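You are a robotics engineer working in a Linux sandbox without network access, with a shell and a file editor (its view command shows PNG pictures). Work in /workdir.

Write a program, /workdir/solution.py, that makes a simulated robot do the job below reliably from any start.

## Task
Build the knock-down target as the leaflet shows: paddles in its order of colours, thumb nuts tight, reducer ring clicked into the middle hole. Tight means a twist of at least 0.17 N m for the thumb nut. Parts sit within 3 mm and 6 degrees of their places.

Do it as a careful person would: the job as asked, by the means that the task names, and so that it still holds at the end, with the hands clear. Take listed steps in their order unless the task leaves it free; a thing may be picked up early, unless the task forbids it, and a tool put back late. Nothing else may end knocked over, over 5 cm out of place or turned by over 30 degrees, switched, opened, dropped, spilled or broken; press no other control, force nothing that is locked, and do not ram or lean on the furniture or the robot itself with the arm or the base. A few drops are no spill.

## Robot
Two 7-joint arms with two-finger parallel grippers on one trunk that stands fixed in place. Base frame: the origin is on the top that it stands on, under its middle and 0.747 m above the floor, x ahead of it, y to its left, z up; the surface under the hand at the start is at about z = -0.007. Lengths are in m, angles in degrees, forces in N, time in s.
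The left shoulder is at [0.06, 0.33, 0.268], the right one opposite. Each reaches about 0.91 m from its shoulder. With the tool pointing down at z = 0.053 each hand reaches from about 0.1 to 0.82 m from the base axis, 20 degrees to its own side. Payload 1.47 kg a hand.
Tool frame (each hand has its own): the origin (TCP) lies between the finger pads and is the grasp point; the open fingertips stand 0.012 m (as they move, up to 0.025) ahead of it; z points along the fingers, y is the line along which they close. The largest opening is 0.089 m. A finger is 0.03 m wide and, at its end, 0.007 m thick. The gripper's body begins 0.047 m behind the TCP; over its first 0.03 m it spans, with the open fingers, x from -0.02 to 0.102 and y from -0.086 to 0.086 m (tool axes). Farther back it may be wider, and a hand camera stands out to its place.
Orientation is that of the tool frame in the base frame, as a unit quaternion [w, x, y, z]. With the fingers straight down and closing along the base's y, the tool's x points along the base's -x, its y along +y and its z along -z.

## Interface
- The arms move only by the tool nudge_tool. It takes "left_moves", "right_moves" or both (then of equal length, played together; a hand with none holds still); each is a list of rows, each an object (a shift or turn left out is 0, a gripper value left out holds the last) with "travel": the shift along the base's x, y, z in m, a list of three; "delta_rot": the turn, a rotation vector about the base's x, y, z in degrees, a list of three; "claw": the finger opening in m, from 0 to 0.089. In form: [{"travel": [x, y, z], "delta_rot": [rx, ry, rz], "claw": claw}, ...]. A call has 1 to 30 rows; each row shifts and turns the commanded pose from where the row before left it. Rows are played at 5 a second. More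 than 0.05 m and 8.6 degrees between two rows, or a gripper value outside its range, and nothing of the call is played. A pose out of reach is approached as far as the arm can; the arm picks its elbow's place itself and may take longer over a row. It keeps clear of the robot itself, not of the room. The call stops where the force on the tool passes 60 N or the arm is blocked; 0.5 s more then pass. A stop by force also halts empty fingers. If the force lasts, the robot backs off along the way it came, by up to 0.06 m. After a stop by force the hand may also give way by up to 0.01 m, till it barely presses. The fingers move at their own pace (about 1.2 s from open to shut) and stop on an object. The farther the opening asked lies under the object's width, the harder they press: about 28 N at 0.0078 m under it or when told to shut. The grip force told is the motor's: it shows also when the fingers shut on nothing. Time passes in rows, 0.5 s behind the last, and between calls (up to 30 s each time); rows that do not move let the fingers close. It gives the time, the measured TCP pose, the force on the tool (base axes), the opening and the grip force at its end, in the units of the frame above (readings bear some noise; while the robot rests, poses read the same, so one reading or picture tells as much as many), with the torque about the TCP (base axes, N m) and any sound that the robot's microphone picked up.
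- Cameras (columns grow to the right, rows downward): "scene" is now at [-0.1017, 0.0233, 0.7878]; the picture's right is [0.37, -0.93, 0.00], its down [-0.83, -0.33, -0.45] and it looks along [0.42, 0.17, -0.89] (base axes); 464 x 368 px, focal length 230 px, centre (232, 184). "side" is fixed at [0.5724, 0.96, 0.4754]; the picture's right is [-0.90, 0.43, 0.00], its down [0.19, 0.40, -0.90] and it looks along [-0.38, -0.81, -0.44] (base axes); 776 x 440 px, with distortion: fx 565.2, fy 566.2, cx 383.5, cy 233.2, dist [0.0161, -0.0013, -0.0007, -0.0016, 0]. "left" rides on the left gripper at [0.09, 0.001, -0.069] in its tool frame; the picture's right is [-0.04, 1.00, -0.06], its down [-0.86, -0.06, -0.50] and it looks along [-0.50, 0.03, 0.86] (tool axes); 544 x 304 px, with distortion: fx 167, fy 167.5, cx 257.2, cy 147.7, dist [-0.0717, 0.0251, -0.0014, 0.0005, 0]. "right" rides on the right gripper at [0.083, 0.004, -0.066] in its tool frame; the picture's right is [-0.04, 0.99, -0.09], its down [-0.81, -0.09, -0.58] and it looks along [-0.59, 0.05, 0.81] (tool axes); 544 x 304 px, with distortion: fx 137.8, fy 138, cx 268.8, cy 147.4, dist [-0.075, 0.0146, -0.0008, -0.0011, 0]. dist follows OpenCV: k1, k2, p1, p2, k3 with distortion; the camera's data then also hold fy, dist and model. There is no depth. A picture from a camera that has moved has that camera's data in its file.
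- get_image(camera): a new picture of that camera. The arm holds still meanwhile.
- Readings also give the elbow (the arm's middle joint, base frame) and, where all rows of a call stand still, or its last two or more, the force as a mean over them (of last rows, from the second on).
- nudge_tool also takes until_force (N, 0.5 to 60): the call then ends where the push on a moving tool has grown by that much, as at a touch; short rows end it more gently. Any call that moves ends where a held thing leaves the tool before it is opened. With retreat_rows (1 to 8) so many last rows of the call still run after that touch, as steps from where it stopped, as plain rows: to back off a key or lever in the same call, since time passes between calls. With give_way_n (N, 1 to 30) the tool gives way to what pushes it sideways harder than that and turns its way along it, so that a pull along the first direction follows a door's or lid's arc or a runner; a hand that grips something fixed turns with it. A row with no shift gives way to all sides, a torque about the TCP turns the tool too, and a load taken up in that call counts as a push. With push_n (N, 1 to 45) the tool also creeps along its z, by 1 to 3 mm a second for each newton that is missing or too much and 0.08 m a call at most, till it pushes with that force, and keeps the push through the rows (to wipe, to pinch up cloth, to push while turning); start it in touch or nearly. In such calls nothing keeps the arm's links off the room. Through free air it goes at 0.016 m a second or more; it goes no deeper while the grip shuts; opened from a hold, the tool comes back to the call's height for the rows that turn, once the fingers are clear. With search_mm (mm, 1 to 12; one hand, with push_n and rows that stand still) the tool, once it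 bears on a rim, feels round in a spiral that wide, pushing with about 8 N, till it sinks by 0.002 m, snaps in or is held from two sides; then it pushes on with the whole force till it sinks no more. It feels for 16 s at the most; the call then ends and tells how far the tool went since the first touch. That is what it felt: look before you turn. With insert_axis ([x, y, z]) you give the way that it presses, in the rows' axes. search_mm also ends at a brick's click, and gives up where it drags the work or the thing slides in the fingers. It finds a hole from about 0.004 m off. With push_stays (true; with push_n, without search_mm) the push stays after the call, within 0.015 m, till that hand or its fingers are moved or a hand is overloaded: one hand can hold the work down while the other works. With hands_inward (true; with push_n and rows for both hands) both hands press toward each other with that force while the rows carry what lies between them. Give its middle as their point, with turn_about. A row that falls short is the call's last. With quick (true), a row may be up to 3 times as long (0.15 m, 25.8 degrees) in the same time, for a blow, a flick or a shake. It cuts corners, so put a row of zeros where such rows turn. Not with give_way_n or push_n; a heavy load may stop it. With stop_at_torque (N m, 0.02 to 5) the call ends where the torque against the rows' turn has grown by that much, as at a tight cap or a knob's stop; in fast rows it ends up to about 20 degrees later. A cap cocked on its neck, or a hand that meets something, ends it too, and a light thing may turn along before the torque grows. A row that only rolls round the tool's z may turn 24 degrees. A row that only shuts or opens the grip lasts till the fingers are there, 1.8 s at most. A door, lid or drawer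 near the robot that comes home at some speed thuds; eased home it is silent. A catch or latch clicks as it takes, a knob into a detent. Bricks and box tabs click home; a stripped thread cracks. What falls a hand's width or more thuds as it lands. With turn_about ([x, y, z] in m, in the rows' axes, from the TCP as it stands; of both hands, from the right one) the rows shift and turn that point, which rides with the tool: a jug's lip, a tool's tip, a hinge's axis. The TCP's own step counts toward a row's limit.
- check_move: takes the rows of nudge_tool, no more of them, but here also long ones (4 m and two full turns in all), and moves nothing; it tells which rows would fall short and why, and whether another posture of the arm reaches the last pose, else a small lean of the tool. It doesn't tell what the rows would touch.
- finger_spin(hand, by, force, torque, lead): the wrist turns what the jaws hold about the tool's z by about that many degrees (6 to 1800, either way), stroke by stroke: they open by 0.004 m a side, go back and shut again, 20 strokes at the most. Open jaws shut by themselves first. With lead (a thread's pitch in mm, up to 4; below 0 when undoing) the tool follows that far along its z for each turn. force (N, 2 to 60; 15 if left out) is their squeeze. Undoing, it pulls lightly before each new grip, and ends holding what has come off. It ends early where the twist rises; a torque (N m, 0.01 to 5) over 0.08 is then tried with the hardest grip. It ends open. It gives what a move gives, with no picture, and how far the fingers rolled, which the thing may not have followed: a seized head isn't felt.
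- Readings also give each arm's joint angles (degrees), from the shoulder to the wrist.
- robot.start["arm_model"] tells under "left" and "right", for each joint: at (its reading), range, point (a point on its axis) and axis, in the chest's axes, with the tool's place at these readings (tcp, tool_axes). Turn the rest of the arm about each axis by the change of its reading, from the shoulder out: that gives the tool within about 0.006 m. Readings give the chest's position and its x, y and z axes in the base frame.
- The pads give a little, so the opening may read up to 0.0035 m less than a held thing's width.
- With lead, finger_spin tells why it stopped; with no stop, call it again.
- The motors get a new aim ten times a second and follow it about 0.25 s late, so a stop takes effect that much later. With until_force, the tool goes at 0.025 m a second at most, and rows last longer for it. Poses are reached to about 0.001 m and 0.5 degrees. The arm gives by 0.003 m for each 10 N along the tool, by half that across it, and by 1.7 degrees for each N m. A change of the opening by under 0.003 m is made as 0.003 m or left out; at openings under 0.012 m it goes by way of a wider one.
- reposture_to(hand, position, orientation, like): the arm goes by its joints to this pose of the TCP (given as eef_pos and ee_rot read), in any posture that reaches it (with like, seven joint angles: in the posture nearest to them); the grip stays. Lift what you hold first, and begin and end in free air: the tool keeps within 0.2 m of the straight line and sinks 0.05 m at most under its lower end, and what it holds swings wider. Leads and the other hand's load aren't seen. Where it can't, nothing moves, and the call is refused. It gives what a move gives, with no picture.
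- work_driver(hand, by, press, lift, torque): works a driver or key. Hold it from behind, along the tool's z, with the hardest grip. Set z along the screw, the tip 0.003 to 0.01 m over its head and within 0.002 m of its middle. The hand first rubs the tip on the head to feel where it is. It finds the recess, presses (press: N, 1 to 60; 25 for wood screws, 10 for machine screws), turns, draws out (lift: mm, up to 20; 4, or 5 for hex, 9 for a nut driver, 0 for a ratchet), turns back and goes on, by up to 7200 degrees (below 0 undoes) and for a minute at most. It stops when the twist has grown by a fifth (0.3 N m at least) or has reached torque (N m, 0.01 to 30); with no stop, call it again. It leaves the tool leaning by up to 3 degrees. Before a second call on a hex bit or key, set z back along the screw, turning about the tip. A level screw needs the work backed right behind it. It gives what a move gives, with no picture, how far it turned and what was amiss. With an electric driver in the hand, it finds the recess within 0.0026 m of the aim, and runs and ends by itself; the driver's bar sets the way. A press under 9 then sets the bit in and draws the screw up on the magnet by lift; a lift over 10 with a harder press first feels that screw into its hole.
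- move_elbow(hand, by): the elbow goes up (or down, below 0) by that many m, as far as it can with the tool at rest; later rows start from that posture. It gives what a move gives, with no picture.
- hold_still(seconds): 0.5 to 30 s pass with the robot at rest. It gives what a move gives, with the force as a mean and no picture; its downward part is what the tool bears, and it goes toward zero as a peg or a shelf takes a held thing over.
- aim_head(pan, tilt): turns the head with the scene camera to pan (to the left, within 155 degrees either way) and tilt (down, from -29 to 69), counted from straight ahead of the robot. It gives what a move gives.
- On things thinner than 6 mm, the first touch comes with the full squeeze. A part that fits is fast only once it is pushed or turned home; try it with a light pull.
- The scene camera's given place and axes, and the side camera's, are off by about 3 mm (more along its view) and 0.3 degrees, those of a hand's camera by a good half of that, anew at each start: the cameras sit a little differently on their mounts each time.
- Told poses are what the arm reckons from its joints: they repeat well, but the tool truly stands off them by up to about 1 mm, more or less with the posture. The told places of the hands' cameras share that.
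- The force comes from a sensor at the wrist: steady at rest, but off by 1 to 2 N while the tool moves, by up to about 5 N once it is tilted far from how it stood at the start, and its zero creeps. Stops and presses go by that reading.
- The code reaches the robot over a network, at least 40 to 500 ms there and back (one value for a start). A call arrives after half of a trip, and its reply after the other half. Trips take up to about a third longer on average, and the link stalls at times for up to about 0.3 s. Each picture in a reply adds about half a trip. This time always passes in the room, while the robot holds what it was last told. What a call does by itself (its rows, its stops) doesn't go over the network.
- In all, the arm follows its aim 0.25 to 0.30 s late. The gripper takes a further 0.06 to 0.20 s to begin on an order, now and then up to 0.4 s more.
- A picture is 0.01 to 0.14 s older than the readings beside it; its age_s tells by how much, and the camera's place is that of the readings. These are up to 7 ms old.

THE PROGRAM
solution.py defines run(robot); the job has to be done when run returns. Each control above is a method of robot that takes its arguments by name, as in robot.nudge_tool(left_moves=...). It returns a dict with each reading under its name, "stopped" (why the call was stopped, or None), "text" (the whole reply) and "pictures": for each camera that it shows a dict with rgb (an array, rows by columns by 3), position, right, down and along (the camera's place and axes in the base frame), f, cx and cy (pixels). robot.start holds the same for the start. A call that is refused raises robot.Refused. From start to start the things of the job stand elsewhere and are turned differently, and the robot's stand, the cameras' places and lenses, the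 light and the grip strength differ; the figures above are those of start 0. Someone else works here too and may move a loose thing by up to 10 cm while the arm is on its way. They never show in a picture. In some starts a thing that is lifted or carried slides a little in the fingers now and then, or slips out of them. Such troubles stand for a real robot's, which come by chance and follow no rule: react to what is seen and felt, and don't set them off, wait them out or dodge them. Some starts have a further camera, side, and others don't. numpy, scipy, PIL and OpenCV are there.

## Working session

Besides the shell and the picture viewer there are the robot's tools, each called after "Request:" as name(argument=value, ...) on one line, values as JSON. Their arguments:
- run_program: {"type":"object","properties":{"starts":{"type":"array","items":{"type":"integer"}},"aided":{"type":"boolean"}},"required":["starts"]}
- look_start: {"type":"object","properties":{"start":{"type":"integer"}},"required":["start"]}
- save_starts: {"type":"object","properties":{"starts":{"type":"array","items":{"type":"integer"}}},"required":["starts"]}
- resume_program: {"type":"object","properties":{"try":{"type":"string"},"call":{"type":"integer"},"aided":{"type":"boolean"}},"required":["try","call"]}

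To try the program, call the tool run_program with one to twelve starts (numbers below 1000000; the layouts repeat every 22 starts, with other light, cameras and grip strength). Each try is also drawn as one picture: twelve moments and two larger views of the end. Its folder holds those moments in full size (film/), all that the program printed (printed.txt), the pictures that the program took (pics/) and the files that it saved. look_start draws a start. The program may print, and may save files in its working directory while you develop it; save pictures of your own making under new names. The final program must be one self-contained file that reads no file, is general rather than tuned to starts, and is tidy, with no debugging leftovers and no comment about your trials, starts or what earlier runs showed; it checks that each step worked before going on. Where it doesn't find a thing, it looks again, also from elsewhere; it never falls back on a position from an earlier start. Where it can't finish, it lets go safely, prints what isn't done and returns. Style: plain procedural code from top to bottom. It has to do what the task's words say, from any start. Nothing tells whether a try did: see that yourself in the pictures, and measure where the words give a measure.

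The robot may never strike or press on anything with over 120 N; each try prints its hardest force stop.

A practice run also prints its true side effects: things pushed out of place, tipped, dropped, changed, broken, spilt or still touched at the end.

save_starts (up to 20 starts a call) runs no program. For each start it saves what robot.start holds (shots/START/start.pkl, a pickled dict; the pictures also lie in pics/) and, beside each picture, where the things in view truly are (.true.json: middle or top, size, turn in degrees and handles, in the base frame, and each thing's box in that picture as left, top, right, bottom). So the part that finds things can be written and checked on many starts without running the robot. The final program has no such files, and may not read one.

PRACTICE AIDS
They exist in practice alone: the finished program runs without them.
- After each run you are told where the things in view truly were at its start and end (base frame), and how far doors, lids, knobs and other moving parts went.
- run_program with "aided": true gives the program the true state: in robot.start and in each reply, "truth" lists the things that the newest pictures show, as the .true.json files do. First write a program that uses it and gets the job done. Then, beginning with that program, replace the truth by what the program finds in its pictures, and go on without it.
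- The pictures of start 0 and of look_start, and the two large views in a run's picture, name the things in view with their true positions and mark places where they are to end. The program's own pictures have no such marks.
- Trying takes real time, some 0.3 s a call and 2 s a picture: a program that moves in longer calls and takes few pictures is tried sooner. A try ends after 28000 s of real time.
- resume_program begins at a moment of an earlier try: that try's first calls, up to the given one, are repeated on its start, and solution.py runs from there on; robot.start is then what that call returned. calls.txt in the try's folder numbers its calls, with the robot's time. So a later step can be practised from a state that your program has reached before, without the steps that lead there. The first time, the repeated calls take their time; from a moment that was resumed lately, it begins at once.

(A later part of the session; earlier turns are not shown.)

```bash
cd /workdir && cat src/a_geometry.py src/b_kit.py
```

```text
import contextlib
import functools
import itertools
import re
import types

import cv2
import numpy as np
from scipy import ndimage
from scipy.spatial.transform import Rotation


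# ---------------------------------------------------------------- poses

def wrap(angle):
    return (angle + 180) % 360 - 180


def turn(vector):
    """Rotation matrix of a rotation vector in degrees."""
    return cv2.Rodrigues(np.radians(np.asarray(vector, float)))[0]


def turn_vector(matrix):
    return np.degrees(Rotation.from_matrix(matrix).as_rotvec())


def frame(position=(0, 0, 0), rotation=None):
    pose = np.eye(4)
    pose[:3, 3] = position
    if rotation is not None:
        pose[:3, :3] = rotation
    return pose


def flat(x, y, z, yaw=0.0):
    return frame((x, y, z), turn((0, 0, yaw)))


def shifted(pose, shift):
    return frame(pose[:3, 3] + shift, pose[:3, :3])


def raised(pose, height):
    return shifted(pose, (0, 0, height))


def inverse(pose):
    return frame(-pose[:3, :3].T @ pose[:3, 3], pose[:3, :3].T)


def apply(pose, points):
    return np.asarray(points, float) @ pose[:3, :3].T + pose[:3, 3]


def yaw_of(pose):
    return np.degrees(np.arctan2(pose[1, 0], pose[0, 0]))


def tilt_of(pose):
    return np.degrees(np.arccos(np.clip(pose[2, 2], -1, 1)))


def apart(first, second):
    """The distance between two poses, seen from above."""
    return np.linalg.norm((first - second)[:2, 3])


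def points_along(corners, step, least=1):
    """Evenly spaced points on the line through the corners, without the first corner."""
    lengths = np.r_[0, np.cumsum(np.linalg.norm(np.diff(corners, axis=0), axis=1))]
    stops = np.linspace(0, lengths[-1], max(least, 1 + int(lengths[-1] / step)) + 1)[1:]
    return np.stack([np.interp(stops, lengths, values) for values in np.transpose(corners)], 1)


def tool_at(position, yaw, lean=0.0):
    """Tool pointing down with its camera toward yaw; the lean swings the fingers that way."""
    return frame(position, turn((0, 0, yaw)) @ np.diag([1.0, -1.0, -1.0]) @ turn((0, lean, 0)))


# ---------------------------------------------------------------- solids
# A solid is (is_round, axes, middle, half sizes); a round one has its axis along its own z.

def box(x0, x1, y0, y1, z0, z1):
    low, high = np.array([x0, y0, z0]) / 1000, np.array([x1, y1, z1]) / 1000
    return False, np.eye(3), (low + high) / 2, abs(high - low) / 2


def post(x, y, radius, z0, z1):
    return (True,) + box(x - radius, x + radius, y - radius, y + radius, z0, z1)[1:]


def roller(x, z, radius, length):
    return True, turn((90, 0, 0)), np.array([x, 0, z]) / 1000, np.array([radius, radius, length / 2]) / 1000


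def placed(solids, pose, scale=1.0):
    return [(is_round, pose[:3, :3] @ axes, apply(pose, middle * scale), half * scale)
            for is_round, axes, middle, half in solids]


def distance_to(solids, points):
    """Distance of each point from the nearest solid, below zero inside one."""
    nearest = np.full(points.shape[:-1], np.inf)
    for is_round, axes, middle, half in solids:
        local = (points - middle) @ axes
        over = abs(local) - half
        if is_round:
            over = np.stack([np.hypot(local[..., 0], local[..., 1]) - half[0], over[..., 2]], -1)
        nearest = np.minimum(nearest, np.linalg.norm(np.maximum(over, 0), axis=-1) + np.minimum(over.max(-1), 0))
    return nearest


def first_hit(solids, eye, points, grow=0.0):
    """Where the sight line to each point first enters a solid, as a share of the way to that point."""
    first = np.full(len(points), np.inf)
    for is_round, axes, middle, half in solids:
        origin, way, half = (eye - middle) @ axes, (points - eye) @ axes + 1e-12, half + grow
        near, far = (-half - origin) / way, (half - origin) / way
        enter, leave = np.minimum(near, far).max(1), np.maximum(near, far).min(1)
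        if is_round:
            a = (way[:, :2] ** 2).sum(1)
            b = way[:, :2] @ origin[:2]
            root = np.sqrt(np.maximum(b * b - a * (origin[:2] @ origin[:2] - half[0] ** 2), 0))
            enter, leave = np.maximum(enter, (-b - root) / a), np.minimum(leave, (-b + root) / a)
        first = np.where((enter < leave) & (leave > 0), np.minimum(first, enter), first)
    return first


def spaced(half, step):
    count = max(2, int(2 * half / step))
    return ((np.arange(count) + 0.5) / count * 2 - 1) * half


def around(radius, step):
    angle = spaced(np.pi, min(step / radius, 0.5))
    return np.stack([np.cos(angle), np.sin(angle), 0 * angle], 1)


def solid_outline(solid, eye, step):
    """Rows of (point, tangent, outward) along the silhouette of one solid."""
    is_round, axes, middle, half = solid
    eye = (eye - middle) @ axes
    unit = np.eye(3)
    pieces = [np.zeros((0, 3, 3))]

    def add(points, tangent, outward):
        pieces.append(np.stack(np.broadcast_arrays(points, tangent, outward), 1))

    if is_round:
        radial = around(half[0], step)
        for side in (-1, 1):
            rim = radial[(radial @ eye > half[0]) != (side * eye[2] > half[2])]
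            add(rim * half[0] + side * half[2] * unit[2], np.cross(unit[2], rim), rim + side * unit[2])
        away = np.hypot(eye[0], eye[1])
        for side in (-1, 1) if away > half[0] else ():
            angle = np.arctan2(eye[1], eye[0]) + side * np.arccos(half[0] / away)
            out = np.array([np.cos(angle), np.sin(angle), 0])
            add(out * half[0] + spaced(half[2], step * np.linalg.norm(eye) / away)[:, None] * unit[2], unit[2], out)
    else:
        for (k, i, j), a, b in itertools.product(((0, 1, 2), (1, 2, 0), (2, 0, 1)), (-1, 1), (-1, 1)):
            if (a * eye[i] > half[i]) != (b * eye[j] > half[j]):
                out = a * unit[i] + b * unit[j]
                add(out * half + spaced(half[k], step)[:, None] * unit[k], unit[k], out)
    rows = np.concatenate(pieces) @ axes.T
    rows[:, 0] += middle
    return rows


def outline(solids, eye, step):
    """The outer silhouette of several solids together."""
    pieces = []
    for k, solid in enumerate(solids):
        rows = solid_outline(solid, eye, step)
        pieces.append(rows[np.isinf(first_hit(solids[:k] + solids[k + 1:], eye, rows[:, 0], 0.0008))])
    return np.concatenate(pieces)


# ---------------------------------------------------------------- cameras

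def view_of(picture):
    """A picture with its camera: axes holds right, down and along as columns."""
    lens = np.array([[picture["f"], 0, picture["cx"] - 0.5],
                     [0, picture.get("fy", picture["f"]), picture["cy"] - 0.5], [0, 0, 1]])
    return {"rgb": np.asarray(picture["rgb"], np.float32), "eye": np.array(picture["position"], float),
            "axes": np.stack([picture["right"], picture["down"], picture["along"]], 1),
            "lens": lens, "dist": np.array(picture.get("dist", np.zeros(5)), float), "blockers": []}


def corrected(view, mount):
    """The view with its camera shifted (m) and turned (degrees) in the camera's own axes."""
    return dict(view, eye=view["eye"] + view["axes"] @ mount[:3], axes=view["axes"] @ turn(mount[3:]))


def project(view, points):
    local = (points - view["eye"]) @ view["axes"]
    depth = np.maximum(local[..., 2], 1e-4)
    x, y = local[..., 0] / depth, local[..., 1] / depth
    k1, k2, p1, p2, k3 = view["dist"]
    r2 = np.minimum(x * x + y * y, 6.0)
    gain = 1 + r2 * (k1 + r2 * (k2 + r2 * k3))
    bent = np.stack([x * gain + 2 * p1 * x * y + p2 * (r2 + 2 * x * x),
                     y * gain + p1 * (r2 + 2 * y * y) + 2 * p2 * x * y], -1)
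    pixels = bent * np.diag(view["lens"])[:2] + view["lens"][:2, 2]
    return np.where((r2 < 6.0)[..., None], pixels, -999.0)


def in_picture(view, pixels, margin=0):
    height, width = view["rgb"].shape[:2]
    return ((pixels >= margin) & (pixels <= np.array([width, height]) - 1 - margin)).all(-1)


def sample(image, pixels):
    grid = pixels.reshape(len(pixels), -1, 2).astype(np.float32)
    values = cv2.remap(image, grid[..., 0], grid[..., 1], cv2.INTER_LINEAR, borderMode=cv2.BORDER_REPLICATE)
    return values.reshape(pixels.shape[:-1] + image.shape[2:])


# ---------------------------------------------------------------- the kit
# Nominal sizes in mm, from the middle of each part's underside; the kit's true scale is measured.
# body: what makes the silhouette; extras: what else is in a hand's way; marks: dark circles (x, y, radius, z);
# levels: two heights at which the colour shows; period: the turn after which the part looks the same;
# grip: where along x the fingers close, how high their tips stay, the width there, the tool's yaws on the part.

STUDS = [(53, 108), (-53, 108), (-53, -108), (53, -108)]
LANES = [80, 40, 0, -40, -80]
ANY_YAW = tuple(range(0, 360, 15))
KIT = {
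    "back": {"colour": "blue", "levels": (2, 7), "period": 180,
             "body": [box(-65, 65, -120, 120, 0, 7.5), box(-51, -46, -97, 97, 4, 30)],
             "extras": [box(-51, -29, -97, 97, 0, 30.5)] + [post(-40, y, 3, 0, 40) for y in (-60, 60)]
             + [post(x, y, 3, 0, 58) for x, y in STUDS]},
    "plate": {"colour": "pale", "levels": (3, 3), "period": 360, "grip": (-8, 6, 12, (-90, 90)),
              "body": [box(-65, 65, -120, 120, 2.8, 3)],
              "extras": [box(-65, 65, -120, 120, 0, 3), box(-14, -2, -33, 33, 0, 22)],
              "marks": [(28, y, 17.2, 3) for y in LANES]},
    "strip": {"colour": "green", "levels": (3, 11), "period": 180, "grip": (0, 4, 24, (-90, 90)),
              "body": [box(-11.9, 11.9, -94.9, 94.9, 0.8, 11.7)]},
    "bar": {"colour": "pale", "levels": (11, 11), "period": 180, "grip": (0, 2, 22, (-90, 90)),
            "body": [box(-11, 11, -97, 97, 10.8, 11)], "extras": [box(-11, 11, -97, 97, 0, 11)],
            "marks": [(0, y, 3.5, 11) for y in (-60, 60)]},
    "paddle": {"colour": "warm", "levels": (3, 9), "period": 360, "grip": (-8, 2, 12.2, (0, 180)),
               "body": [post(28.5, 0, 15.6, 0.2, 9.9), box(-39.5, 28, -5.7, 5.7, 0.2, 9.9), roller(-39.5, 5, 4.8, 27)]},
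    "ring": {"colour": "purple", "levels": (9, 15), "period": 0, "grip": (0, 8.5, 33.6, ANY_YAW), "bore": 10,
             "body": [post(0, 0, 16.7, 6.5, 16), post(0, 0, 13, 0, 6.5)], "extras": [post(0, 0, 15, 0, 17.6)]},
    "nut": {"colour": "warm", "levels": (12, 16), "period": 0, "grip": (0, 4, 24.2, ANY_YAW), "bore": 5,
            "body": [post(0, 0, 11.6, 1, 15.8)]},
    "spacer": {"colour": "dark", "levels": (5, 30), "period": 0, "grip": (0, 20, 16, ANY_YAW),
               "body": [post(0, 0, 7.9, 0.5, 35.3)]},
}


def top_of(kind, scale):
    solids = solids_of([{"kind": kind, "pose": frame()}], scale)
    return max((middle + abs(axes) @ half)[2] for _, axes, middle, half in solids)


def solids_of(things, scale):
    return [solid for thing in things for part in ("body", "extras")
            for solid in placed(KIT[thing["kind"]].get(part, []), thing["pose"], scale)]
```

```bash
cd /workdir && cat src/c_vision.py
```

```text
# ---------------------------------------------------------------- colours

def ramp(values, zero, one):
    return np.clip((values - zero) / (one - zero), 0, 1).astype(np.float32)


def colour_maps(rgb):
    """How strongly each pixel shows each of the kit's colours, and whether it is bare wooden top."""
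    red, green, blue = cv2.split(cv2.GaussianBlur(rgb, (0, 0), 0.6) + 4)
    cool, brightest = blue / red, np.maximum(np.maximum(red, green), blue)
    woody = (cool > 0.25) & (cool < 0.76) & (green > 0.65 * red) & (green < red) & (red > 50)
    wood_cool, wood_red = (np.median(cool[woody]), np.median(red[woody])) if woody.any() else (0.5, 140)
    light, level = brightest / wood_red, red + blue + wood_red
    maps = {"blue": ramp(blue / (red + 6), 1.2, 1.6) * ramp(blue / green, 1.05, 1.25) * ramp(green / red, 0.9, 1.1),
            "green": ramp(green / (np.maximum(red, blue) + 4), 1.15, 1.45),
            "purple": ramp(np.minimum(red, blue) / (green + 3), 1.1, 1.3) * ramp(cool, 0.7, 1.0)}
    plain = 1 - np.maximum.reduce(list(maps.values()))
    maps["warm"] = ramp((red - blue) / level, 0, 0.55) * 2
    maps["pale"] = ramp(blue / level, 0.12, 0.42) * 2.5 * plain
    maps["dark"] = ramp(light, 0.8, 0.25) * plain
    maps["bare"] = ramp((1 - cool) / (1 - wood_cool), 0.45, 0.65) * ramp(light, 0.25, 0.4) * plain
    return maps


def hue_name(colours):
    red, green, blue = np.median(colours, 0)
    hue = (green - blue) / max(red - blue, 1)
    return "red" if hue < 0.27 else "orange" if hue < 0.64 else "yellow"


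def paint(mask, view, solids, value, grow=0):
    """Fills the silhouettes of solids in a mask of the view's size."""
    for is_round, axes, middle, half in solids:
        rim = around(1, 0.4) if is_round else np.array([[1, 1, 0], [1, -1, 0], [-1, 1, 0], [-1, -1, 0]])
        points = np.concatenate([(rim + [0, 0, z]) * half for z in np.linspace(-1, 1, 5)]) @ axes.T + middle
        pixels = project(view, points)
        pixels = pixels[pixels[:, 0] != -999]
        if len(pixels) > 2:
            hull = cv2.convexHull(np.round(pixels).astype(np.int32))
            cv2.fillConvexPoly(mask, hull, value)
            cv2.polylines(mask, [hull], True, value, 1 + 2 * grow)
    return mask


def prepared(view, blockers):
    clear = np.zeros(view["rgb"].shape[:2], np.float32)
    clear[3:-3, 3:-3] = 1
    return dict(view, maps=colour_maps(view["rgb"]), blockers=blockers, clear=paint(clear, view, blockers, 0, 3))


def behind(view, things, scale):
    """The view, knowing that these things may hide what is sought; the high ones hide all that lies on the top."""
    solids = solids_of(things, scale)
    high = [solid for solid in solids if solid[2][2] > 0.04]
    return dict(view, blockers=view["blockers"] + solids, clear=paint(view["clear"].copy(), view, high, 0, 1))


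# ---------------------------------------------------------------- fitting a part's edges

def edge_rows(kind, pose, scale, view):
    """The edges of a part that the view should show."""
    eye = view["eye"]
    step = 2.5 * np.linalg.norm(pose[:3, 3] - eye) / view["lens"][0, 0]
    pieces = [outline(placed(KIT[kind]["body"], pose, scale), eye, step)]
    for x, y, radius, z in KIT[kind].get("marks", []):
        rim = around(radius / 1000, step)
        points = apply(pose, (rim * radius + [x, y, z]) * scale / 1000)
        pieces.append(np.stack([points, np.cross([0, 0, 1], rim) @ pose[:3, :3].T, -rim @ pose[:3, :3].T], 1))
    rows = np.concatenate(pieces)
    hidden = first_hit(view["blockers"], eye, rows[:, 0], 0.0015) < 1
    return rows[in_picture(view, project(view, rows[:, 0]), 4) & ~hidden]


def nearest_edges(view, rows, reach):
    """For each expected edge point: the edge found across it, the way across, and how distinct it is."""
    points = rows[:, 0]
    pixels = project(view, points)
    along = project(view, points + rows[:, 1] * 1e-4) - pixels
    along /= np.linalg.norm(along, axis=1, keepdims=True) + 1e-12
    across = along[:, ::-1] * [1, -1]
    across *= np.sign(((project(view, points + rows[:, 2] * 1e-4) - pixels) * across).sum(1))[:, None]
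    offsets = np.arange(-2 * reach - 5, 2 * reach + 6) / 2
    lines = pixels[:, None] + offsets[:, None] * across[:, None]
    profiles = sum(sample(view["rgb"], lines + side * along[:, None]) for side in (-1, 0, 1)) / 3
    tints = profiles / (profiles.sum(-1, keepdims=True) + 40)
    foreign = np.linalg.norm(tints - np.median(tints[:, 2 * reach], 0), axis=-1)
    distinct = np.clip((foreign[:, 8:] - foreign[:, :-8]) / (foreign[:, 8:] + foreign[:, :-8] + 0.03), 0, 1)
    linear = 255 * (profiles / 255) ** 1.6
    slope, offsets = np.linalg.norm(linear[:, 6:-2] - linear[:, 2:-6], axis=-1), offsets[4:-4]
    peak = (slope[:, 1:-1] >= slope[:, :-2]) & (slope[:, 1:-1] > slope[:, 2:])
    merit = peak * (np.sqrt(slope) * distinct)[:, 1:-1] * np.exp(-0.5 * (offsets[1:-1] / reach) ** 2)
    each, best = np.arange(len(rows)), merit.argmax(1) + 1
    before, at, after = (slope[each, best + side] for side in (-1, 0, 1))
    found = offsets[best] + 0.25 * np.clip((before - after) / np.minimum(before - 2 * at + after, -1e-6), -1, 1)
    return pixels + found[:, None] * across, across, distinct[each, best] * (merit.max(1) > 0)


def fit(views, kind, pose, scale, spread, slack=0.005, about=None):
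    """Lays a part's edges on the pictures.

    spread says how far each of these may give, 0 for not at all: three shifts and three turns (in the frame
    about), then the scale and the six figures of the camera's mount. slack is how far off the guess may be.
    """
    spread = np.r_[spread, np.zeros(13 - len(spread))]
    free = np.diag(spread)[spread > 0]
    about = frame(pose[:3, 3]) if about is None else about

    def state(amounts):
        change = amounts @ free
        return about @ frame(change[:3], turn(change[3:6])) @ inverse(about) @ pose, scale + change[6], change[7:]

    def misses(amounts, matches):
        now, size, mount = state(amounts)
        return np.concatenate([((project(corrected(view, mount), apply(now, own * size)) - found) * across).sum(1)
                               for view, own, found, across, _ in matches])

    amounts, support = np.zeros(len(free)), 0.0
    for share in (1, 0.7, 0.45, 0.25, 0.1, 0):
        now, size, mount = state(amounts)
        matches, reaches = [], []
        for view in views:
            seen = corrected(view, mount)
            rows = edge_rows(kind, now, size, seen)
            pixel = np.linalg.norm(now[:3, 3] - view["eye"]) / view["lens"][0, 0]
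            reach = int(np.clip(1.5 + share * slack / pixel, 2, 30))
            if len(rows) > 7:
                matches.append((view, apply(inverse(now), rows[:, 0]) / size) + nearest_edges(seen, rows, reach))
                reaches += [(reach, max(0.8, 0.0008 / pixel))] * len(rows)
        if not matches:
            support = 0.0
            break
        reach, allowed = np.transpose(reaches)
        distinct = np.concatenate([match[4] for match in matches])
        miss = misses(amounts, matches)
        slopes = np.stack([(misses(amounts + 1e-3 * way, matches) - miss) * 1e3 for way in np.eye(len(free))], 1)
        step = np.zeros(len(free))
        for _ in range(6):
            weight = distinct / (1 + ((miss + slopes @ step) / (0.25 * reach)) ** 2)
            step = -np.linalg.solve(slopes.T * weight @ slopes + np.eye(len(free)), slopes.T @ (weight * miss) + amounts)
        amounts = amounts + step
        support = np.mean((abs(miss + slopes @ step) < allowed) & (distinct > 0.15))
    now, size, mount = state(amounts)
    return {"kind": kind, "pose": now, "scale": size, "mount": mount, "support": support}


# ---------------------------------------------------------------- finding parts

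CELL = 0.002


def ground(low, high, z=0.0):
    """A grid of points on a level plane."""
    x, y = np.meshgrid(np.arange(low[0], high[0], CELL), np.arange(low[1], high[1], CELL), indexing="ij")
    return np.stack([x, y, np.full_like(x, z)], -1)


def ground_around(pose, reach):
    return ground(pose[:2, 3] - reach, pose[:2, 3] + reach, pose[2, 3])


def footprints(views, kind, scale, grid):
    """Where the views agree that something of the part's colour and height stands, and where they see at all."""
    total, weights = np.zeros(grid.shape[:2]), np.zeros(grid.shape[:2])
    for view in views:
        levels = [project(view, grid + [0, 0, level * scale / 1000]) for level in KIT[kind]["levels"]]
        sight = grid - view["eye"]
        weight = np.minimum(*[sample(view["clear"], pixels) for pixels in levels]) * sight[..., 2] ** 2
        weight = weight / (sight ** 2).sum(-1) ** 2
        total += weight * np.minimum(*[sample(view["maps"][KIT[kind]["colour"]], pixels) for pixels in levels])
        weights += weight
    return (total / (weights + 1e-6)).astype(np.float32), (weights > 0.5).astype(np.float32)


@functools.lru_cache(None)
def stencils(kind, scale, yaw):
    """Weights that average over a part's footprint, and over a band just around it."""
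    solids = [(is_round, axes, middle * [1, 1, 0], half)
              for is_round, axes, middle, half in placed(KIT[kind]["body"], flat(0, 0, 0, yaw), scale)]
    extent = CELL * int(max(np.linalg.norm(middle) + np.linalg.norm(half) for _, _, middle, half in solids) / CELL + 5)
    grid = ground((-extent, -extent), (extent + CELL / 2, extent + CELL / 2))
    holes = [post(x, y, radius, -50, 50) for x, y, radius, _ in KIT[kind].get("marks", [])]
    distance = np.maximum(distance_to(solids, grid), -distance_to(placed(holes, flat(0, 0, 0, yaw), scale), grid))
    inside = (distance < 0) & (np.linalg.norm(grid, axis=-1) >= KIT[kind].get("bore", 0) / 1000)
    border = (distance > 0.002) & (distance < 0.008)
    return [(mask / mask.sum()).astype(np.float32) for mask in (inside, border)]


def stand_out(cover, seen, masks):
    """From 0 to 1: how evenly a footprint at each place is stronger than the band around it."""
    means, scatter, shown = [], 0.06, 1
    for mask in masks:
        share, first, second = (cv2.filter2D(seen * cover ** power, -1, mask, borderType=cv2.BORDER_CONSTANT)
                                for power in (0, 1, 2))
        share = np.maximum(share, 0.01)
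        means.append(first / share)
        scatter = scatter + 2 * np.maximum(second / share - means[-1] ** 2, 0)
        shown = shown * ramp(share, 0.3, 0.75)
    contrast = means[0] - means[1]
    return shown * contrast / np.sqrt(contrast ** 2 + scatter)


def likely_poses(views, kind, scale, grid):
    """The poses at which the part's footprint stands out, best first."""
    cover, seen = footprints(views, kind, scale, grid)
    yaws = range(0, max(KIT[kind]["period"], 1), 10 if kind == "paddle" else 4)
    scores = np.array([stand_out(cover, seen, stencils(kind, round(scale, 2), yaw)) for yaw in yaws])
    best, best_yaw = scores.max(0), np.array(yaws)[scores.argmax(0)]
    peaks = map(tuple, np.argwhere((best == ndimage.maximum_filter(best, 9)) & (best > 0.3)))
    return [(best[peak], flat(*grid[peak], best_yaw[peak])) for peak in sorted(peaks, key=lambda peak: -best[peak])]


def bare_around(views, pose, radius):
    """The share of a circle around the pose where bare top shows."""
    circle = pose[:3, 3] + radius * around(1, 0.3)
    return max(sample(view["maps"]["bare"] * view["clear"], project(view, circle)).mean() for view in views)


def find_parts(views, kind, scale, grid, others):
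    """The parts of one kind that stand on the grid's plane, clear of the others; the surest first."""
    found, views = [], [behind(view, others, scale) for view in views]
    for score, pose in likely_poses(views, kind, scale, grid)[:16]:
        if score < 0.5 or distance_to(solids_of(others + found, scale), pose[:3, 3] + [0, 0, 0.007]) < 0.005:
            continue
        ranges = np.array([np.linalg.norm(view["eye"] - pose[:3, 3]) for view in views])
        near = [view for view, away in zip(views, ranges) if away < 1.5 * ranges.min()]
        thing = fit(near, kind, pose, scale, (0.01, 0.01, 0, 0, 0, 5 if KIT[kind]["period"] else 0))
        thing["merit"] = score * thing["support"] ** 0.5
        if thing["merit"] > 0.48 and (kind != "spacer" or bare_around(near, pose, 0.02) > 0.35):
            if kind == "paddle":
                spots = apply(thing["pose"], [[x * scale / 1000, 0, 0.01] for x in range(-30, 40, 5)])
                thing["hue"] = hue_name(np.concatenate([colours_at(view, spots) for view in near]))
            found.append(thing)
    return sorted(found, key=lambda thing: -thing["merit"])


def find_back(views, scales, grid, spread):
    """The back on the grid's plane, turned so that its pins are on its -x side, or None."""
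    fits = [fit(views, "back", pose, scale, spread, 0.015)
            for scale in scales for score, pose in likely_poses(views, "back", scale, grid)[:1] if score > 0.5]
    if not fits:
        return None
    back = max(fits, key=lambda thing: thing["support"])
    pins = np.array([[-40, -60, 37], [-40, 60, 37]]) * back["scale"] / 1000

    def blue_at_pins(pose):
        return sum(sample(ndimage.minimum_filter(view["maps"]["blue"], 3),
                          project(corrected(view, back["mount"]), apply(pose, pins))).sum() for view in views)

    return dict(back, pose=min(back["pose"], back["pose"] @ flat(0, 0, 0, 180), key=blue_at_pins))


def colours_at(view, points):
    pixels = project(view, points)
    return sample(view["rgb"], pixels)[sample(view["clear"], pixels) > 0.5]


def clutter_distances(views, grid, things, scale):
    """How far each cell lies from anything that is neither bare top nor kit, below zero inside it."""
    bare = sum(sample((view["maps"]["bare"] - 0.4) * view["clear"], project(view, grid))
               / ((grid - view["eye"]) ** 2).sum(-1) ** 2 for view in views) > 0
    kit = distance_to(solids_of(things, scale), grid) < 0.012
    clutter = ndimage.binary_opening(~bare & ~kit, iterations=3)
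    return CELL * (ndimage.distance_transform_edt(~clutter) - ndimage.distance_transform_edt(clutter))


# ---------------------------------------------------------------- finding a part that has fallen

def colour_bins(view):
    """The cell of a colour histogram that each pixel falls in."""
    red, green, blue = cv2.split(np.log(cv2.GaussianBlur(view["rgb"], (0, 0), 0.6) + 12))
    cells = np.round([12 * (red - green) + 14, 8 * (blue - green) + 22, 4 * green]).astype(int)
    return np.ravel_multi_index(cells, (40, 40, 40), mode="clip")


def histogram(views, masks):
    cells = np.concatenate([colour_bins(view)[mask * view["clear"] > 0] for view, mask in zip(views, masks)])
    counts = np.bincount(cells, minlength=40 ** 3).reshape(40, 40, 40) / max(len(cells), 1)
    return ndimage.gaussian_filter(counts, 1).ravel() + 1e-7


def colours_of(views, things, scale):
    """The histogram of the colours that these things show."""
    solids = [solid for thing in things for solid in placed(KIT[thing["kind"]]["body"], thing["pose"], scale)]
    return histogram(views, [cv2.erode(paint(0 * view["clear"], view, solids, 1), None, iterations=2) for view in views])


def evidence(views, step, scale, known, points):
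    """From -1 to 1 for each point: whether the views show the part's colours there where no known thing has them."""
    odds = np.log(step["colours"] / (histogram(views, [1] * len(views)) + 0.002 * step["colours"]))
    match = (2 * ramp(odds / (odds @ step["colours"]), 0.1, 0.7) - 1)
    total, shown = 0, 0.5
    for view in views:
        explained = 0 * view["clear"]
        for thing in known:
            kind = KIT[thing["kind"]]
            holes = [post(x, y, radius, z, z) for x, y, radius, z in kind.get("marks", [])]
            paint(explained, view, solids_of([thing], scale), float(kind["colour"] == KIT[step["kind"]]["colour"]), 1)
            paint(explained, view, placed(holes, thing["pose"], scale), 1)
        pixels = project(view, points)
        total += sample(np.minimum(match[colour_bins(view)], 1 - explained) * view["clear"], pixels)
        shown += sample(view["clear"], pixels)
    return total / shown


def stray_spots(views, step, scale, known, grid):
    """The places where a small patch of the part's colours shows, the clearest first."""
    patches = np.maximum(evidence(views, step, scale, known, grid + (0, 0, 0.008)), 0)
    spotty = cv2.GaussianBlur(patches, (0, 0), 3) - 2 * cv2.GaussianBlur(patches, (0, 0), 14)
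    peaks = map(tuple, np.argwhere((spotty == ndimage.maximum_filter(spotty, 41)) & (spotty > 0.05)))
    return [frame(grid[peak]) for peak in sorted(peaks, key=lambda peak: -spotty[peak])]


def filling_poses(kind, scale, space, weights):
    """Poses in which the part fills the most weight in a grid of points, by random search; the best first."""
    random = np.random.default_rng(0)
    solids = solids_of([{"kind": kind, "pose": frame()}], scale)
    cloud = np.concatenate([random.uniform(-1, 1, (900, 3)) * half @ axes.T + middle for _, axes, middle, half in solids])
    cloud = random.permutation(cloud[distance_to(solids, cloud) < 0])[:120]
    middle = cloud.mean(0)
    chance = np.maximum(ndimage.uniform_filter(weights, 3).ravel().astype(float), 1e-4) ** 3
    places = space.reshape(-1, 3)[random.choice(chance.size, 1500, p=chance / chance.sum())]
    tilts = random.normal(0, 0.25 if KIT[kind]["period"] else 1, (1500, 2))
    turns = Rotation.from_euler("xyz", np.c_[tilts, random.uniform(0, 2 * np.pi, 1500)]).as_matrix()
    scores, size = np.full(1500, -2.0), np.linalg.norm(cloud - middle, axis=1).mean()
    for stride in np.geomspace(0.5 * size, 0.0005, 40):
        new_places = places + random.normal(0, stride, places.shape) * (1, 1, 0.5)
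        new_turns = Rotation.from_rotvec(random.normal(0, 0.6 * stride / size, places.shape)).as_matrix() @ turns
        points = (cloud - middle) @ new_turns.transpose(0, 2, 1) + new_places[:, None]
        new_scores = ndimage.map_coordinates(weights, ((points - space[0, 0, 0]) / CELL).T, order=1).mean(0)
        better = new_scores > scores
        places[better], turns[better], scores[better] = new_places[better], new_turns[better], new_scores[better]
    poses = []
    for k in np.argsort(-scores)[:600]:
        pose = frame(places[k], turns[k]) @ frame(-middle)
        if sum(np.linalg.norm(apply(other, middle) - places[k]) < 0.015 for _, other in poses) < 3:
            poses.append((scores[k], pose))
    return poses


def find_stray(views, step, scale, known, spot):
    """The part near the spot however it lies, on the top or on other things, or None."""
    kind = step["kind"]
    space = ground_around(flat(*spot[:2, 3], 0), 0.15)[:, :, None] + np.arange(-3, 45)[:, None] * [0, 0, CELL]
    weights = evidence(views, step, scale, known, space)
    likely = weights > -0.7
    weights[likely] -= distance_to(solids_of(known, scale), space[likely]) < -0.002
    weights[space[..., 2] < -0.001] = -1
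    views = [behind(view, known, scale) for view in views]
    found = []
    for score, pose in filling_poses(kind, scale, space, weights)[:9]:
        if score > 0.15:
            thing = fit(views, kind, pose, scale, (0.004, 0.004, 0.004, 6, 6, 6))
            found.append((thing["support"] * score ** 0.3, thing["pose"]))
    merit, pose = max(found, key=lambda entry: entry[0], default=(0, None))
    return dict(as_it_lies(kind, pose, scale), hue=step.get("hue"), merit=merit) if merit > 0.3 else None


def end_for_end(kind, pose, scale):
    return pose @ frame((0, 0, top_of(kind, scale)), turn((180, 0, 0)))


def as_it_lies(kind, pose, scale):
    """The part, with its z upward and, if it is round, its y level; astray unless it stands flat on the top."""
    if pose[2, 2] < 0:
        pose = end_for_end(kind, pose, scale)
    if tilt_of(pose) < 7 and pose[2, 3] < 0.003:
        return {"kind": kind, "pose": flat(*pose[:2, 3], 0, yaw_of(pose))}
    if not KIT[kind]["period"]:
        heading = np.degrees(np.arctan2(pose[1, 2], pose[0, 2]))
        pose = flat(*pose[:3, 3], heading) @ frame(rotation=turn((0, tilt_of(pose), 0)))
    return {"kind": kind, "pose": pose, "astray": True}


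# ---------------------------------------------------------------- reading the leaflet

def on_row(rows, spots):
    """Pixels of spots given in pitches along (real) and below (imaginary) each row (middle, pitch, taper)."""
    middle, pitch, taper = rows.T[..., None]
    spots = middle + pitch * np.array(spots) / (1 + taper * np.real(spots))
    return np.stack([spots.real, spots.imag], -1)


def read_order(view):
    """The five colours in the leaflet's picture of the finished target, from the back's +y end on, or None."""
    warm = cv2.GaussianBlur(view["maps"]["warm"], (0, 0), 0.8)
    spotty = cv2.GaussianBlur(warm, (0, 0), view["lens"][0, 0] / 55) - cv2.GaussianBlur(warm, (0, 0), 12)
    is_peak = (spotty == ndimage.maximum_filter(spotty, 5)) & (spotty > 0.12)
    peaks = np.argwhere(is_peak)[np.argsort(-spotty[is_peak])[:80]] @ [1j, 1]
    rows = np.array([((a + b) / 2 + taper * (b - a), (b - a) * (0.25 - taper ** 2), taper)
                     for a, b in itertools.combinations(peaks, 2) if 25 < abs(b - a) < 200
                     for taper in np.arange(-0.06, 0.07, 0.015)])
    if not len(rows):
        return None
    rim = 1j ** np.arange(4)
    discs = [k + 0.15 * way for k in (-2, -1, 1, 2) for way in rim]
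    gaps = [k + side for k in (-2, -1, 1, 2) for side in (-0.6j, 0.6j)] + list(0.3 * rim)
    merit = sample(warm, on_row(rows, discs)).min(1) - sample(warm, on_row(rows, gaps)).max(1)
    if merit.max() < 0.15:
        return None
    row = rows[[merit.argmax()]]
    order = [hue_name(sample(view["rgb"], on_row(row, k + 0.08 * rim)[0])) for k in range(-2, 3)]
    above, below = (sample(view["rgb"], on_row(row, [side - 0.5, side, side + 0.5])).mean() for side in (-0.9j, 0.9j))
    # With the dark handle below the row, the picture's left is the back's +y end.
    return order if below < above else order[::-1]
```

```bash
cd /workdir && cat src/d_arms.py src/e_look.py
```

```text
# ---------------------------------------------------------------- moving the arms
# Heights count from the work top, whose level each hand feels for itself.

SIDES = {"left": 1, "right": -1}
REST_POSES = {"left": [tool_at((0.32, 0.64, 0.45), 50), tool_at((-0.223, 0.613, 0.5), 135)],
              "right": [tool_at((0.42, -0.4, 0.4), 60)]}
WIDE_OPEN = 0.089


class Trouble(Exception):
    """A step did not work; the message says what was seen or felt."""


def command(job, name, **arguments):
    try:
        reply = getattr(job.robot, name)(**arguments)
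    except job.robot.Refused as refusal:
        raise Trouble(f"the robot refused {name}: {refusal}") from None
    job.readings.update(reply)
    job.sounds += " ".join(re.findall("heard:.*", reply.get("text", "")))
    return reply


def tool(job, hand):
    rotation = Rotation.from_quat(np.roll(job.readings[hand + "_ee_rot"], -1)).as_matrix()
    return raised(frame(job.readings[hand + "_eef_pos"], rotation), -job.level[hand])


def gap(job, hand):
    return job.readings[hand + "_finger_gap"]


def fingertip(opening):
    """How far the fingertips stand ahead of the TCP."""
    return np.sqrt(0.055 ** 2 - (opening / 2 - 0.009) ** 2) - 0.0295


def finger_solids(opening):
    tip, inner = 1000 * fingertip(opening), 500 * opening
    return [solid for side in (-1, 1) for solid in (box(-15, 15, side * inner, side * (inner + 7), tip - 50, tip),
                                                    box(-15, 15, side * inner, side * (inner + 14), tip - 60, tip - 18),
                                                    box(-14, 14, 0, side * (inner + 40), -70, tip - 55))]


PALM = [box(-40, 38, -55, 55, -150, -47)]
HAND = PALM + [box(38, 102, -30, 30, -110, -47), box(-70, 70, -70, 70, -330, -190)]


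def from_shoulder(hand, pose):
    """Distance and heading of a pose, seen from above the arm's shoulder."""
    x, y = pose[:2, 3] - [0.06, 0.33 * SIDES[hand]]
    return np.hypot(x, y), np.degrees(np.arctan2(y, x))


def wrist_roll(hand, pose):
    return wrap(yaw_of(pose) - from_shoulder(hand, pose)[1])


def between(hand, start, goal, step, angle=8.0, via=()):
    """Poses on the way to the goal, turning the way round that the wrist can go."""
    spin = np.diff([from_shoulder(hand, pose)[1] + wrist_roll(hand, pose) for pose in (start, goal)])[0]
    rest = turn_vector(turn((0, 0, -spin)) @ goal[:3, :3] @ start[:3, :3].T)
    points = points_along([start[:3, 3], *via, goal[:3, 3]], step, 1 + int((abs(spin) + np.linalg.norm(rest)) / angle))
    return [frame(point, turn((0, 0, share * spin)) @ turn(share * rest) @ start[:3, :3])
            for point, share in zip(points, np.linspace(0, 1, len(points) + 1)[1:])]


def rows_through(start, poses):
    """The rows that lead through the poses, rounded without adding up errors."""
    rows = []
    for pose in poses:
        travel = np.round((pose - start)[:3, 3], 4)
        delta_rot = np.round(turn_vector(pose[:3, :3] @ start[:3, :3].T), 1)
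        start = frame(start[:3, 3] + travel, turn(delta_rot) @ start[:3, :3])
        rows.append({"travel": travel.tolist(), "delta_rot": delta_rot.tolist()})
    return rows


def play(job, hand, rows, end, **options):
    """Plays rows that lead to the pose end, and keeps track of the pose that the arm is aiming at."""
    reply = command(job, "nudge_tool", **{hand + "_moves": rows}, **options)
    now = tool(job, hand)
    if reply["stopped"] or "out of reach" in reply["text"] or "push_n" in options:
        job.aim[hand] = now
    else:
        lag = turn_vector(now[:3, :3] @ end[:3, :3].T)
        job.aim[hand] = frame((0.6 * end + 0.4 * now)[:3, 3], turn(0.4 * lag) @ end[:3, :3])
    if job.held and (gap(job, hand) < job.held["width"] - 0.004 or "left the tool" in reply["text"]):
        kind, job.held = job.held["kind"], None
        job.lost = now
        raise Trouble(f"the {kind} slipped out of the fingers")
    return reply


def follow(job, hand, poses, **options):
    """Moves through the poses; tells why it stopped early, if it did."""
    for first in range(0, len(poses), 30):
        leg = poses[first:first + 30]
        stopped = play(job, hand, rows_through(job.aim[hand], leg), leg[-1], **options)["stopped"]
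        if stopped:
            return stopped
    return None


def move(job, hand, goal, step=0.035, via=()):
    stopped = follow(job, hand, between(hand, job.aim[hand], goal, step, via=via))
    if stopped:
        raise Trouble(f"the {hand} arm stopped: {stopped}")


def feel(job, hand, goal, force, step):
    """Moves toward the goal until the tool meets something; tells whether it did."""
    return bool(follow(job, hand, between(hand, job.aim[hand], goal, step), until_force=force))


def settle(job, hand, goal):
    """Moves to the goal and works off what the joints' friction leaves."""
    for _ in range(3):
        move(job, hand, goal)
        miss = inverse(goal) @ tool(job, hand)
        if np.linalg.norm(miss[:2, 3]) < 0.0006 and abs(yaw_of(miss)) < 0.25:
            break
    if np.linalg.norm(miss[:3, 3]) > 0.003 or abs(yaw_of(miss)) > 3:
        raise Trouble(f"the {hand} hand does not reach its place")


def roll_tool(job, hand, angle, lead=0.0, **options):
    """Rolls the upright tool about its own axis, rising by lead for each turn to the left."""
    parts = np.linspace(0, angle, 2 + int(abs(angle) / 22))[1:]
    return follow(job, hand, [job.aim[hand] @ flat(0, 0, -lead * part / 360, -part) for part in parts], **options)


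def set_grip(job, hand, opening):
    play(job, hand, [{"claw": float(np.clip(opening, 0, WIDE_OPEN))}], job.aim[hand])


def push(job, hand, force, **options):
    play(job, hand, [{"travel": [0, 0, 0]}] * 8, job.aim[hand], push_n=force, insert_axis=[0, 0, -1], **options)


def touch(job, hand, point, yaw, opening):
    """Lowers the fingertips on what should have its top at the point; tells how much higher they find it."""
    goal = tool_at(point + (0, 0, fingertip(opening)), yaw)
    move(job, hand, raised(goal, 0.06))
    set_grip(job, hand, opening)
    if not feel(job, hand, raised(goal, 0.012), 6, 0.005):
        feel(job, hand, raised(goal, -0.012), 5, 0.0012)
    return (tool(job, hand) - goal)[2, 3]


def rise(job, hand, height):
    if job.aim[hand][2, 3] < height:
        move(job, hand, raised(job.aim[hand], height - job.aim[hand][2, 3]))


def in_reach(job, hand, goals):
    poses = [job.aim[hand]]
    for goal in goals:
        poses += between(hand, poses[-1], goal, 1.0, 100)
    reply = command(job, "check_move", **{hand + "_moves": rows_through(poses[0], poses[1:])})
    return "every row is in reach" in reply["text"]


def reposture(job, hand, goal):
    """Goes to the goal by the joints, with the elbow upright above the arm."""
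    side = SIDES[hand]
    like = [-side * from_shoulder(hand, goal)[1], 0, 0, 110, 0, 70, side * wrist_roll(hand, goal)]
    reply = command(job, "reposture_to", hand=hand, position=raised(goal, job.level[hand])[:3, 3].tolist(),
                    orientation=np.roll(Rotation.from_matrix(goal[:3, :3]).as_quat(), 1).tolist(),
                    like=np.array(like).tolist())
    job.aim[hand] = tool(job, hand)
    if reply["stopped"]:
        raise Trouble(f"the {hand} arm stopped: {reply['stopped']}")


def park(job, hand):
    rise(job, hand, 0.3)
    for pose in REST_POSES[hand]:
        reposture(job, hand, pose)
    job.hand = None


def ready(job, hand):
    """Brings the hand above the back in a fresh posture, with the other arm out of the way."""
    above = tool_at((*job.back[:2, 3], 0.19), from_shoulder(hand, job.back)[1])
    if job.hand != hand:
        if job.hand:
            park(job, job.hand)
        reposture(job, hand, REST_POSES[hand][0])
        job.hand = hand
        reposture(job, hand, raised(above, 0.13))
    elif job.readings[hand + "_elbow"][2] < 0.36:
        rise(job, hand, 0.25)
        reposture(job, hand, raised(above, 0.13))
    rise(job, hand, 0.17)
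    move(job, hand, above)
    reposture(job, hand, above)


# ---------------------------------------------------------------- looking

LEVEL_FIT = (0.01, 0.01, 0, 0, 0, 5)
MOUNT_FIT = (0.002, 0.002, 0.003, 0.3, 0.3, 0.3)
SCALES = (0.9, 0.97, 1.04)
TOP = ground((0, -0.36), (0.7, 0.66))


def look(job, hand):
    """A picture from the hand's camera, taken at rest."""
    command(job, "hold_still", seconds=0.5)
    view = corrected(view_of(command(job, "get_image", camera=hand)["pictures"][hand]), job.mount[hand])
    view["eye"][2] -= job.level[hand]
    return prepared(view, placed(finger_solids(gap(job, hand)) + PALM, tool(job, hand)))


def look_from(job, hand, pose):
    move(job, hand, pose)
    return look(job, hand)


def assembly(job, added=()):
    """The back and the parts that have been put on it."""
    steps = [{"kind": "back", "seat": frame()}, *job.done, *added]
    return [dict(step, pose=job.back @ step["seat"]) for step in steps]


def spot_back(job):
    """Finds the back roughly with the head's camera."""
    for pan, tilt in ((15, 63), (45, 55), (-20, 55), (15, 45)):
        command(job, "aim_head", pan=pan, tilt=tilt)
        view = prepared(view_of(command(job, "get_image", camera="scene")["pictures"]["scene"]), [])
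        back = find_back([view], SCALES, TOP, (0.02, 0.02, 0, 0, 0, 5, 0.05))
        if back:
            job.back = back["pose"]
            return
    raise Trouble("the target's back is nowhere to be seen")


def measure_back(job, hand):
    """Pictures the bare back from several sides and feels its height; gives the pictures and what they show."""
    job.level[hand], job.mount[hand] = 0.0, np.zeros(6)
    if job.hand:
        park(job, job.hand)
    spot_back(job)
    ready(job, hand)
    set_grip(job, hand, WIDE_OPEN)
    heading = from_shoulder(hand, job.back)[1]
    views = [look_from(job, hand, tool_at(job.back[:3, 3] + (0, aside, height), heading + roll))
             for aside, height, roll in ((0, 0.2, 0), (0, 0.14, -90), (0, 0.14, 90), (0.08, 0.14, 0), (-0.1, 0.14, 0), (0, 0.1, 0))]
    back = find_back(views, SCALES, ground_around(job.back, 0.25), (0.02, 0.02, 0.01, 0, 0, 5, 0.05) + MOUNT_FIT)
    if not back or back["support"] < 0.72:
        raise Trouble("the pictures of the back do not agree")
    yaw = min((yaw_of(back["pose"]) + side for side in (-90, 90)), key=lambda yaw: abs(wrap(yaw - heading)))
    higher = touch(job, hand, apply(back["pose"], (-0.008, 0, 0.008 * back["scale"])), yaw, 0.006)
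    if abs(higher) > 0.011:
        raise Trouble("the back is not felt where it is seen")
    job.level[hand] = back["pose"][2, 3] + higher
    job.aim[hand] = tool(job, hand)
    rise(job, hand, 0.17)
    return views, back


def calibrate(job):
    """Measures the kit's scale, the top's level and how the hands' cameras sit on their mounts."""
    measured = {hand: persist(job, measure_back, hand) for hand in SIDES}
    job.scale = np.average([back["scale"] for _, back in measured.values()],
                           weights=[views[0]["lens"][0, 0] ** 2 for views, _ in measured.values()])
    for hand, (views, back) in measured.items():
        back = fit(views, "back", back["pose"], job.scale, (0.02, 0.02, 0.01, 0, 0, 5, 0) + MOUNT_FIT, 0.008)
        height = back["pose"][2, 3]
        job.mount[hand] = back["mount"] + np.r_[views[0]["axes"][2] * (job.level[hand] - height), 0, 0, 0]
        job.back = raised(back["pose"], -height)


def doubts(job, thing):
    """How often a part has been sought in vain just where this one is seen."""
    return sum(apart(thing["pose"], pose) < 0.008 for pose in job.misses)


def survey(job):
    """Looks over the whole top for the parts that are still needed, each attempt from elsewhere; gives the views."""
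    ready(job, "right")
    set_grip(job, "right", WIDE_OPEN)
    rise(job, "right", 0.22)
    x = (0.31, 0.31, 0.37, 0.23)[job.attempt % 4]
    views = [look_from(job, "right", tool_at((x, y, 0.28), 90, 25) @ frame((-0.09, 0, 0.067)))
             for y in np.linspace(0.38, -0.16, 5)]
    job.loose = []
    for kind in KIT:
        needed = sum(step["kind"] == kind for step in job.steps)
        if needed:
            found = find_parts(views, kind, job.scale, TOP, assembly(job) + job.loose)
            job.loose += sorted(found, key=lambda thing: doubts(job, thing))[:needed]
    job.clutter = clutter_distances(views, TOP, assembly(job) + job.loose, job.scale)
    return views


def read_leaflet(job, views):
    """The paddles' colours in the leaflet's order, once two pictures agree on it."""
    in_kit = sorted(thing["hue"] for thing in job.loose if thing["kind"] == "paddle")
    orders = [read_order(view) for view in views]
    for ahead, aside, height in ((0.08, -0.07, 0.2), (0.08, 0, 0.2), (0.08, -0.14, 0.2), (0.12, -0.07, 0.16)):
        orders.append(read_order(look_from(job, "right", tool_at(job.back[:3, 3] + (ahead, aside, height), 180, -25))))
        fitting = [order for order in orders if order and sorted(order) == in_kit]
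        if fitting and fitting.count(max(fitting, key=fitting.count)) > 1:
            return max(fitting, key=fitting.count)
    raise Trouble("the order of colours cannot be read from the leaflet")


def measure_again(job, view, start, spread, added=()):
    """The back's pose near start, by its own edges or by the face plate's once that hides it: (support, pose)."""
    things = [dict(thing, pose=start @ thing["seat"]) for thing in assembly(job, added)]
    guide = max(things, key=lambda thing: thing["kind"] == "plate")
    view = behind(view, [thing for thing in things[1:] if thing is not guide], job.scale)
    seen = fit([view], guide["kind"], guide["pose"], job.scale, spread)
    return seen["support"], flat(*seen["pose"][:2, 3], 0, yaw_of(seen["pose"]))


def track_back(job, view, added=()):
    """Brings the back's pose up to date, searching around if it has been moved; tells whether it was found."""
    fits = [measure_again(job, view, job.back, LEVEL_FIT, added)]
    if fits[0][0] < 0.8:
        guide = max(assembly(job, added), key=lambda thing: thing["kind"] == "plate")
        for _, pose in likely_poses([view], guide["kind"], job.scale, ground_around(guide["pose"], 0.28))[:3]:
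            fits.append(measure_again(job, view, turned_like(pose, job.back, 180), LEVEL_FIT, added))
    support, pose = max(fits, key=lambda result: result[0])
    if support > 0.6:
        job.back = pose
    return support > 0.6


def turned_like(pose, other, period):
    """Of the level poses that look the same, the one that is turned most like the other."""
    turned = wrap((yaw_of(pose) - yaw_of(other)) * 360 / period) * period / 360 if period else 0
    return flat(*pose[:2, 3], 0, yaw_of(other) + turned)


def find_again(job, view, thing):
    """The exact pose of a part that the view shows from close by."""
    kind, before = thing["kind"], thing["pose"]
    for other in find_parts([view], kind, job.scale, ground_around(before, 0.16), assembly(job)):
        pose = turned_like(other["pose"], before, KIT[kind]["period"])
        if other.get("hue") == thing.get("hue") and apart(pose, before) < 0.008 and abs(yaw_of(pose @ inverse(before))) < 8:
            return pose
    job.misses.append(before)
    raise Trouble(f"the {kind} is no longer where it was seen")


def alike(things, step):
    return [thing for thing in things if (thing["kind"], thing.get("hue")) == (step["kind"], step.get("hue"))]


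def look_around(job, spot):
    """Close views of a spot from several sides."""
    distance, heading = from_shoulder("right", spot)
    above = apply(flat(*spot[:2, 3], 0.15, heading), (np.clip(distance, 0.24, 0.66) - distance, 0, 0))
    poses = [tool_at(above, heading + roll + 10 * (job.attempt % 3 - 1)) for roll in (-130, -65, 0, 65, 130)]
    poses = [pose if awkwardness(job, "right", pose, WIDE_OPEN, []) < 1 else raised(pose, 0.08) for pose in poses]
    ready(job, "right")
    return [look_from(job, "right", pose) for pose in poses if in_reach(job, "right", [pose])]


def look_again(job, step):
    """Finds the back and the parts anew, and searches closely for the step's part if one is missing."""
    ready(job, "right")
    track_back(job, look(job, "right"))
    views = survey(job)
    sure = [thing for thing in job.loose if not (doubts(job, thing) and alike([thing], step))]
    if len(alike(sure, step)) >= len(alike(job.steps, step)):
        return
    spots = [thing["pose"] for thing in alike(job.loose, step) if doubts(job, thing)]
    spots += stray_spots(views, step, job.scale, assembly(job) + sure, TOP)[:3]
    for spot in spots if job.lost is None else [job.lost] + spots:
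        views = look_around(job, spot)
        thing = len(views) > 1 and find_stray(views, step, job.scale, assembly(job) + sure, spot)
        if thing and doubts(job, thing) < 3:
            job.loose = sure + [thing]
            return
```

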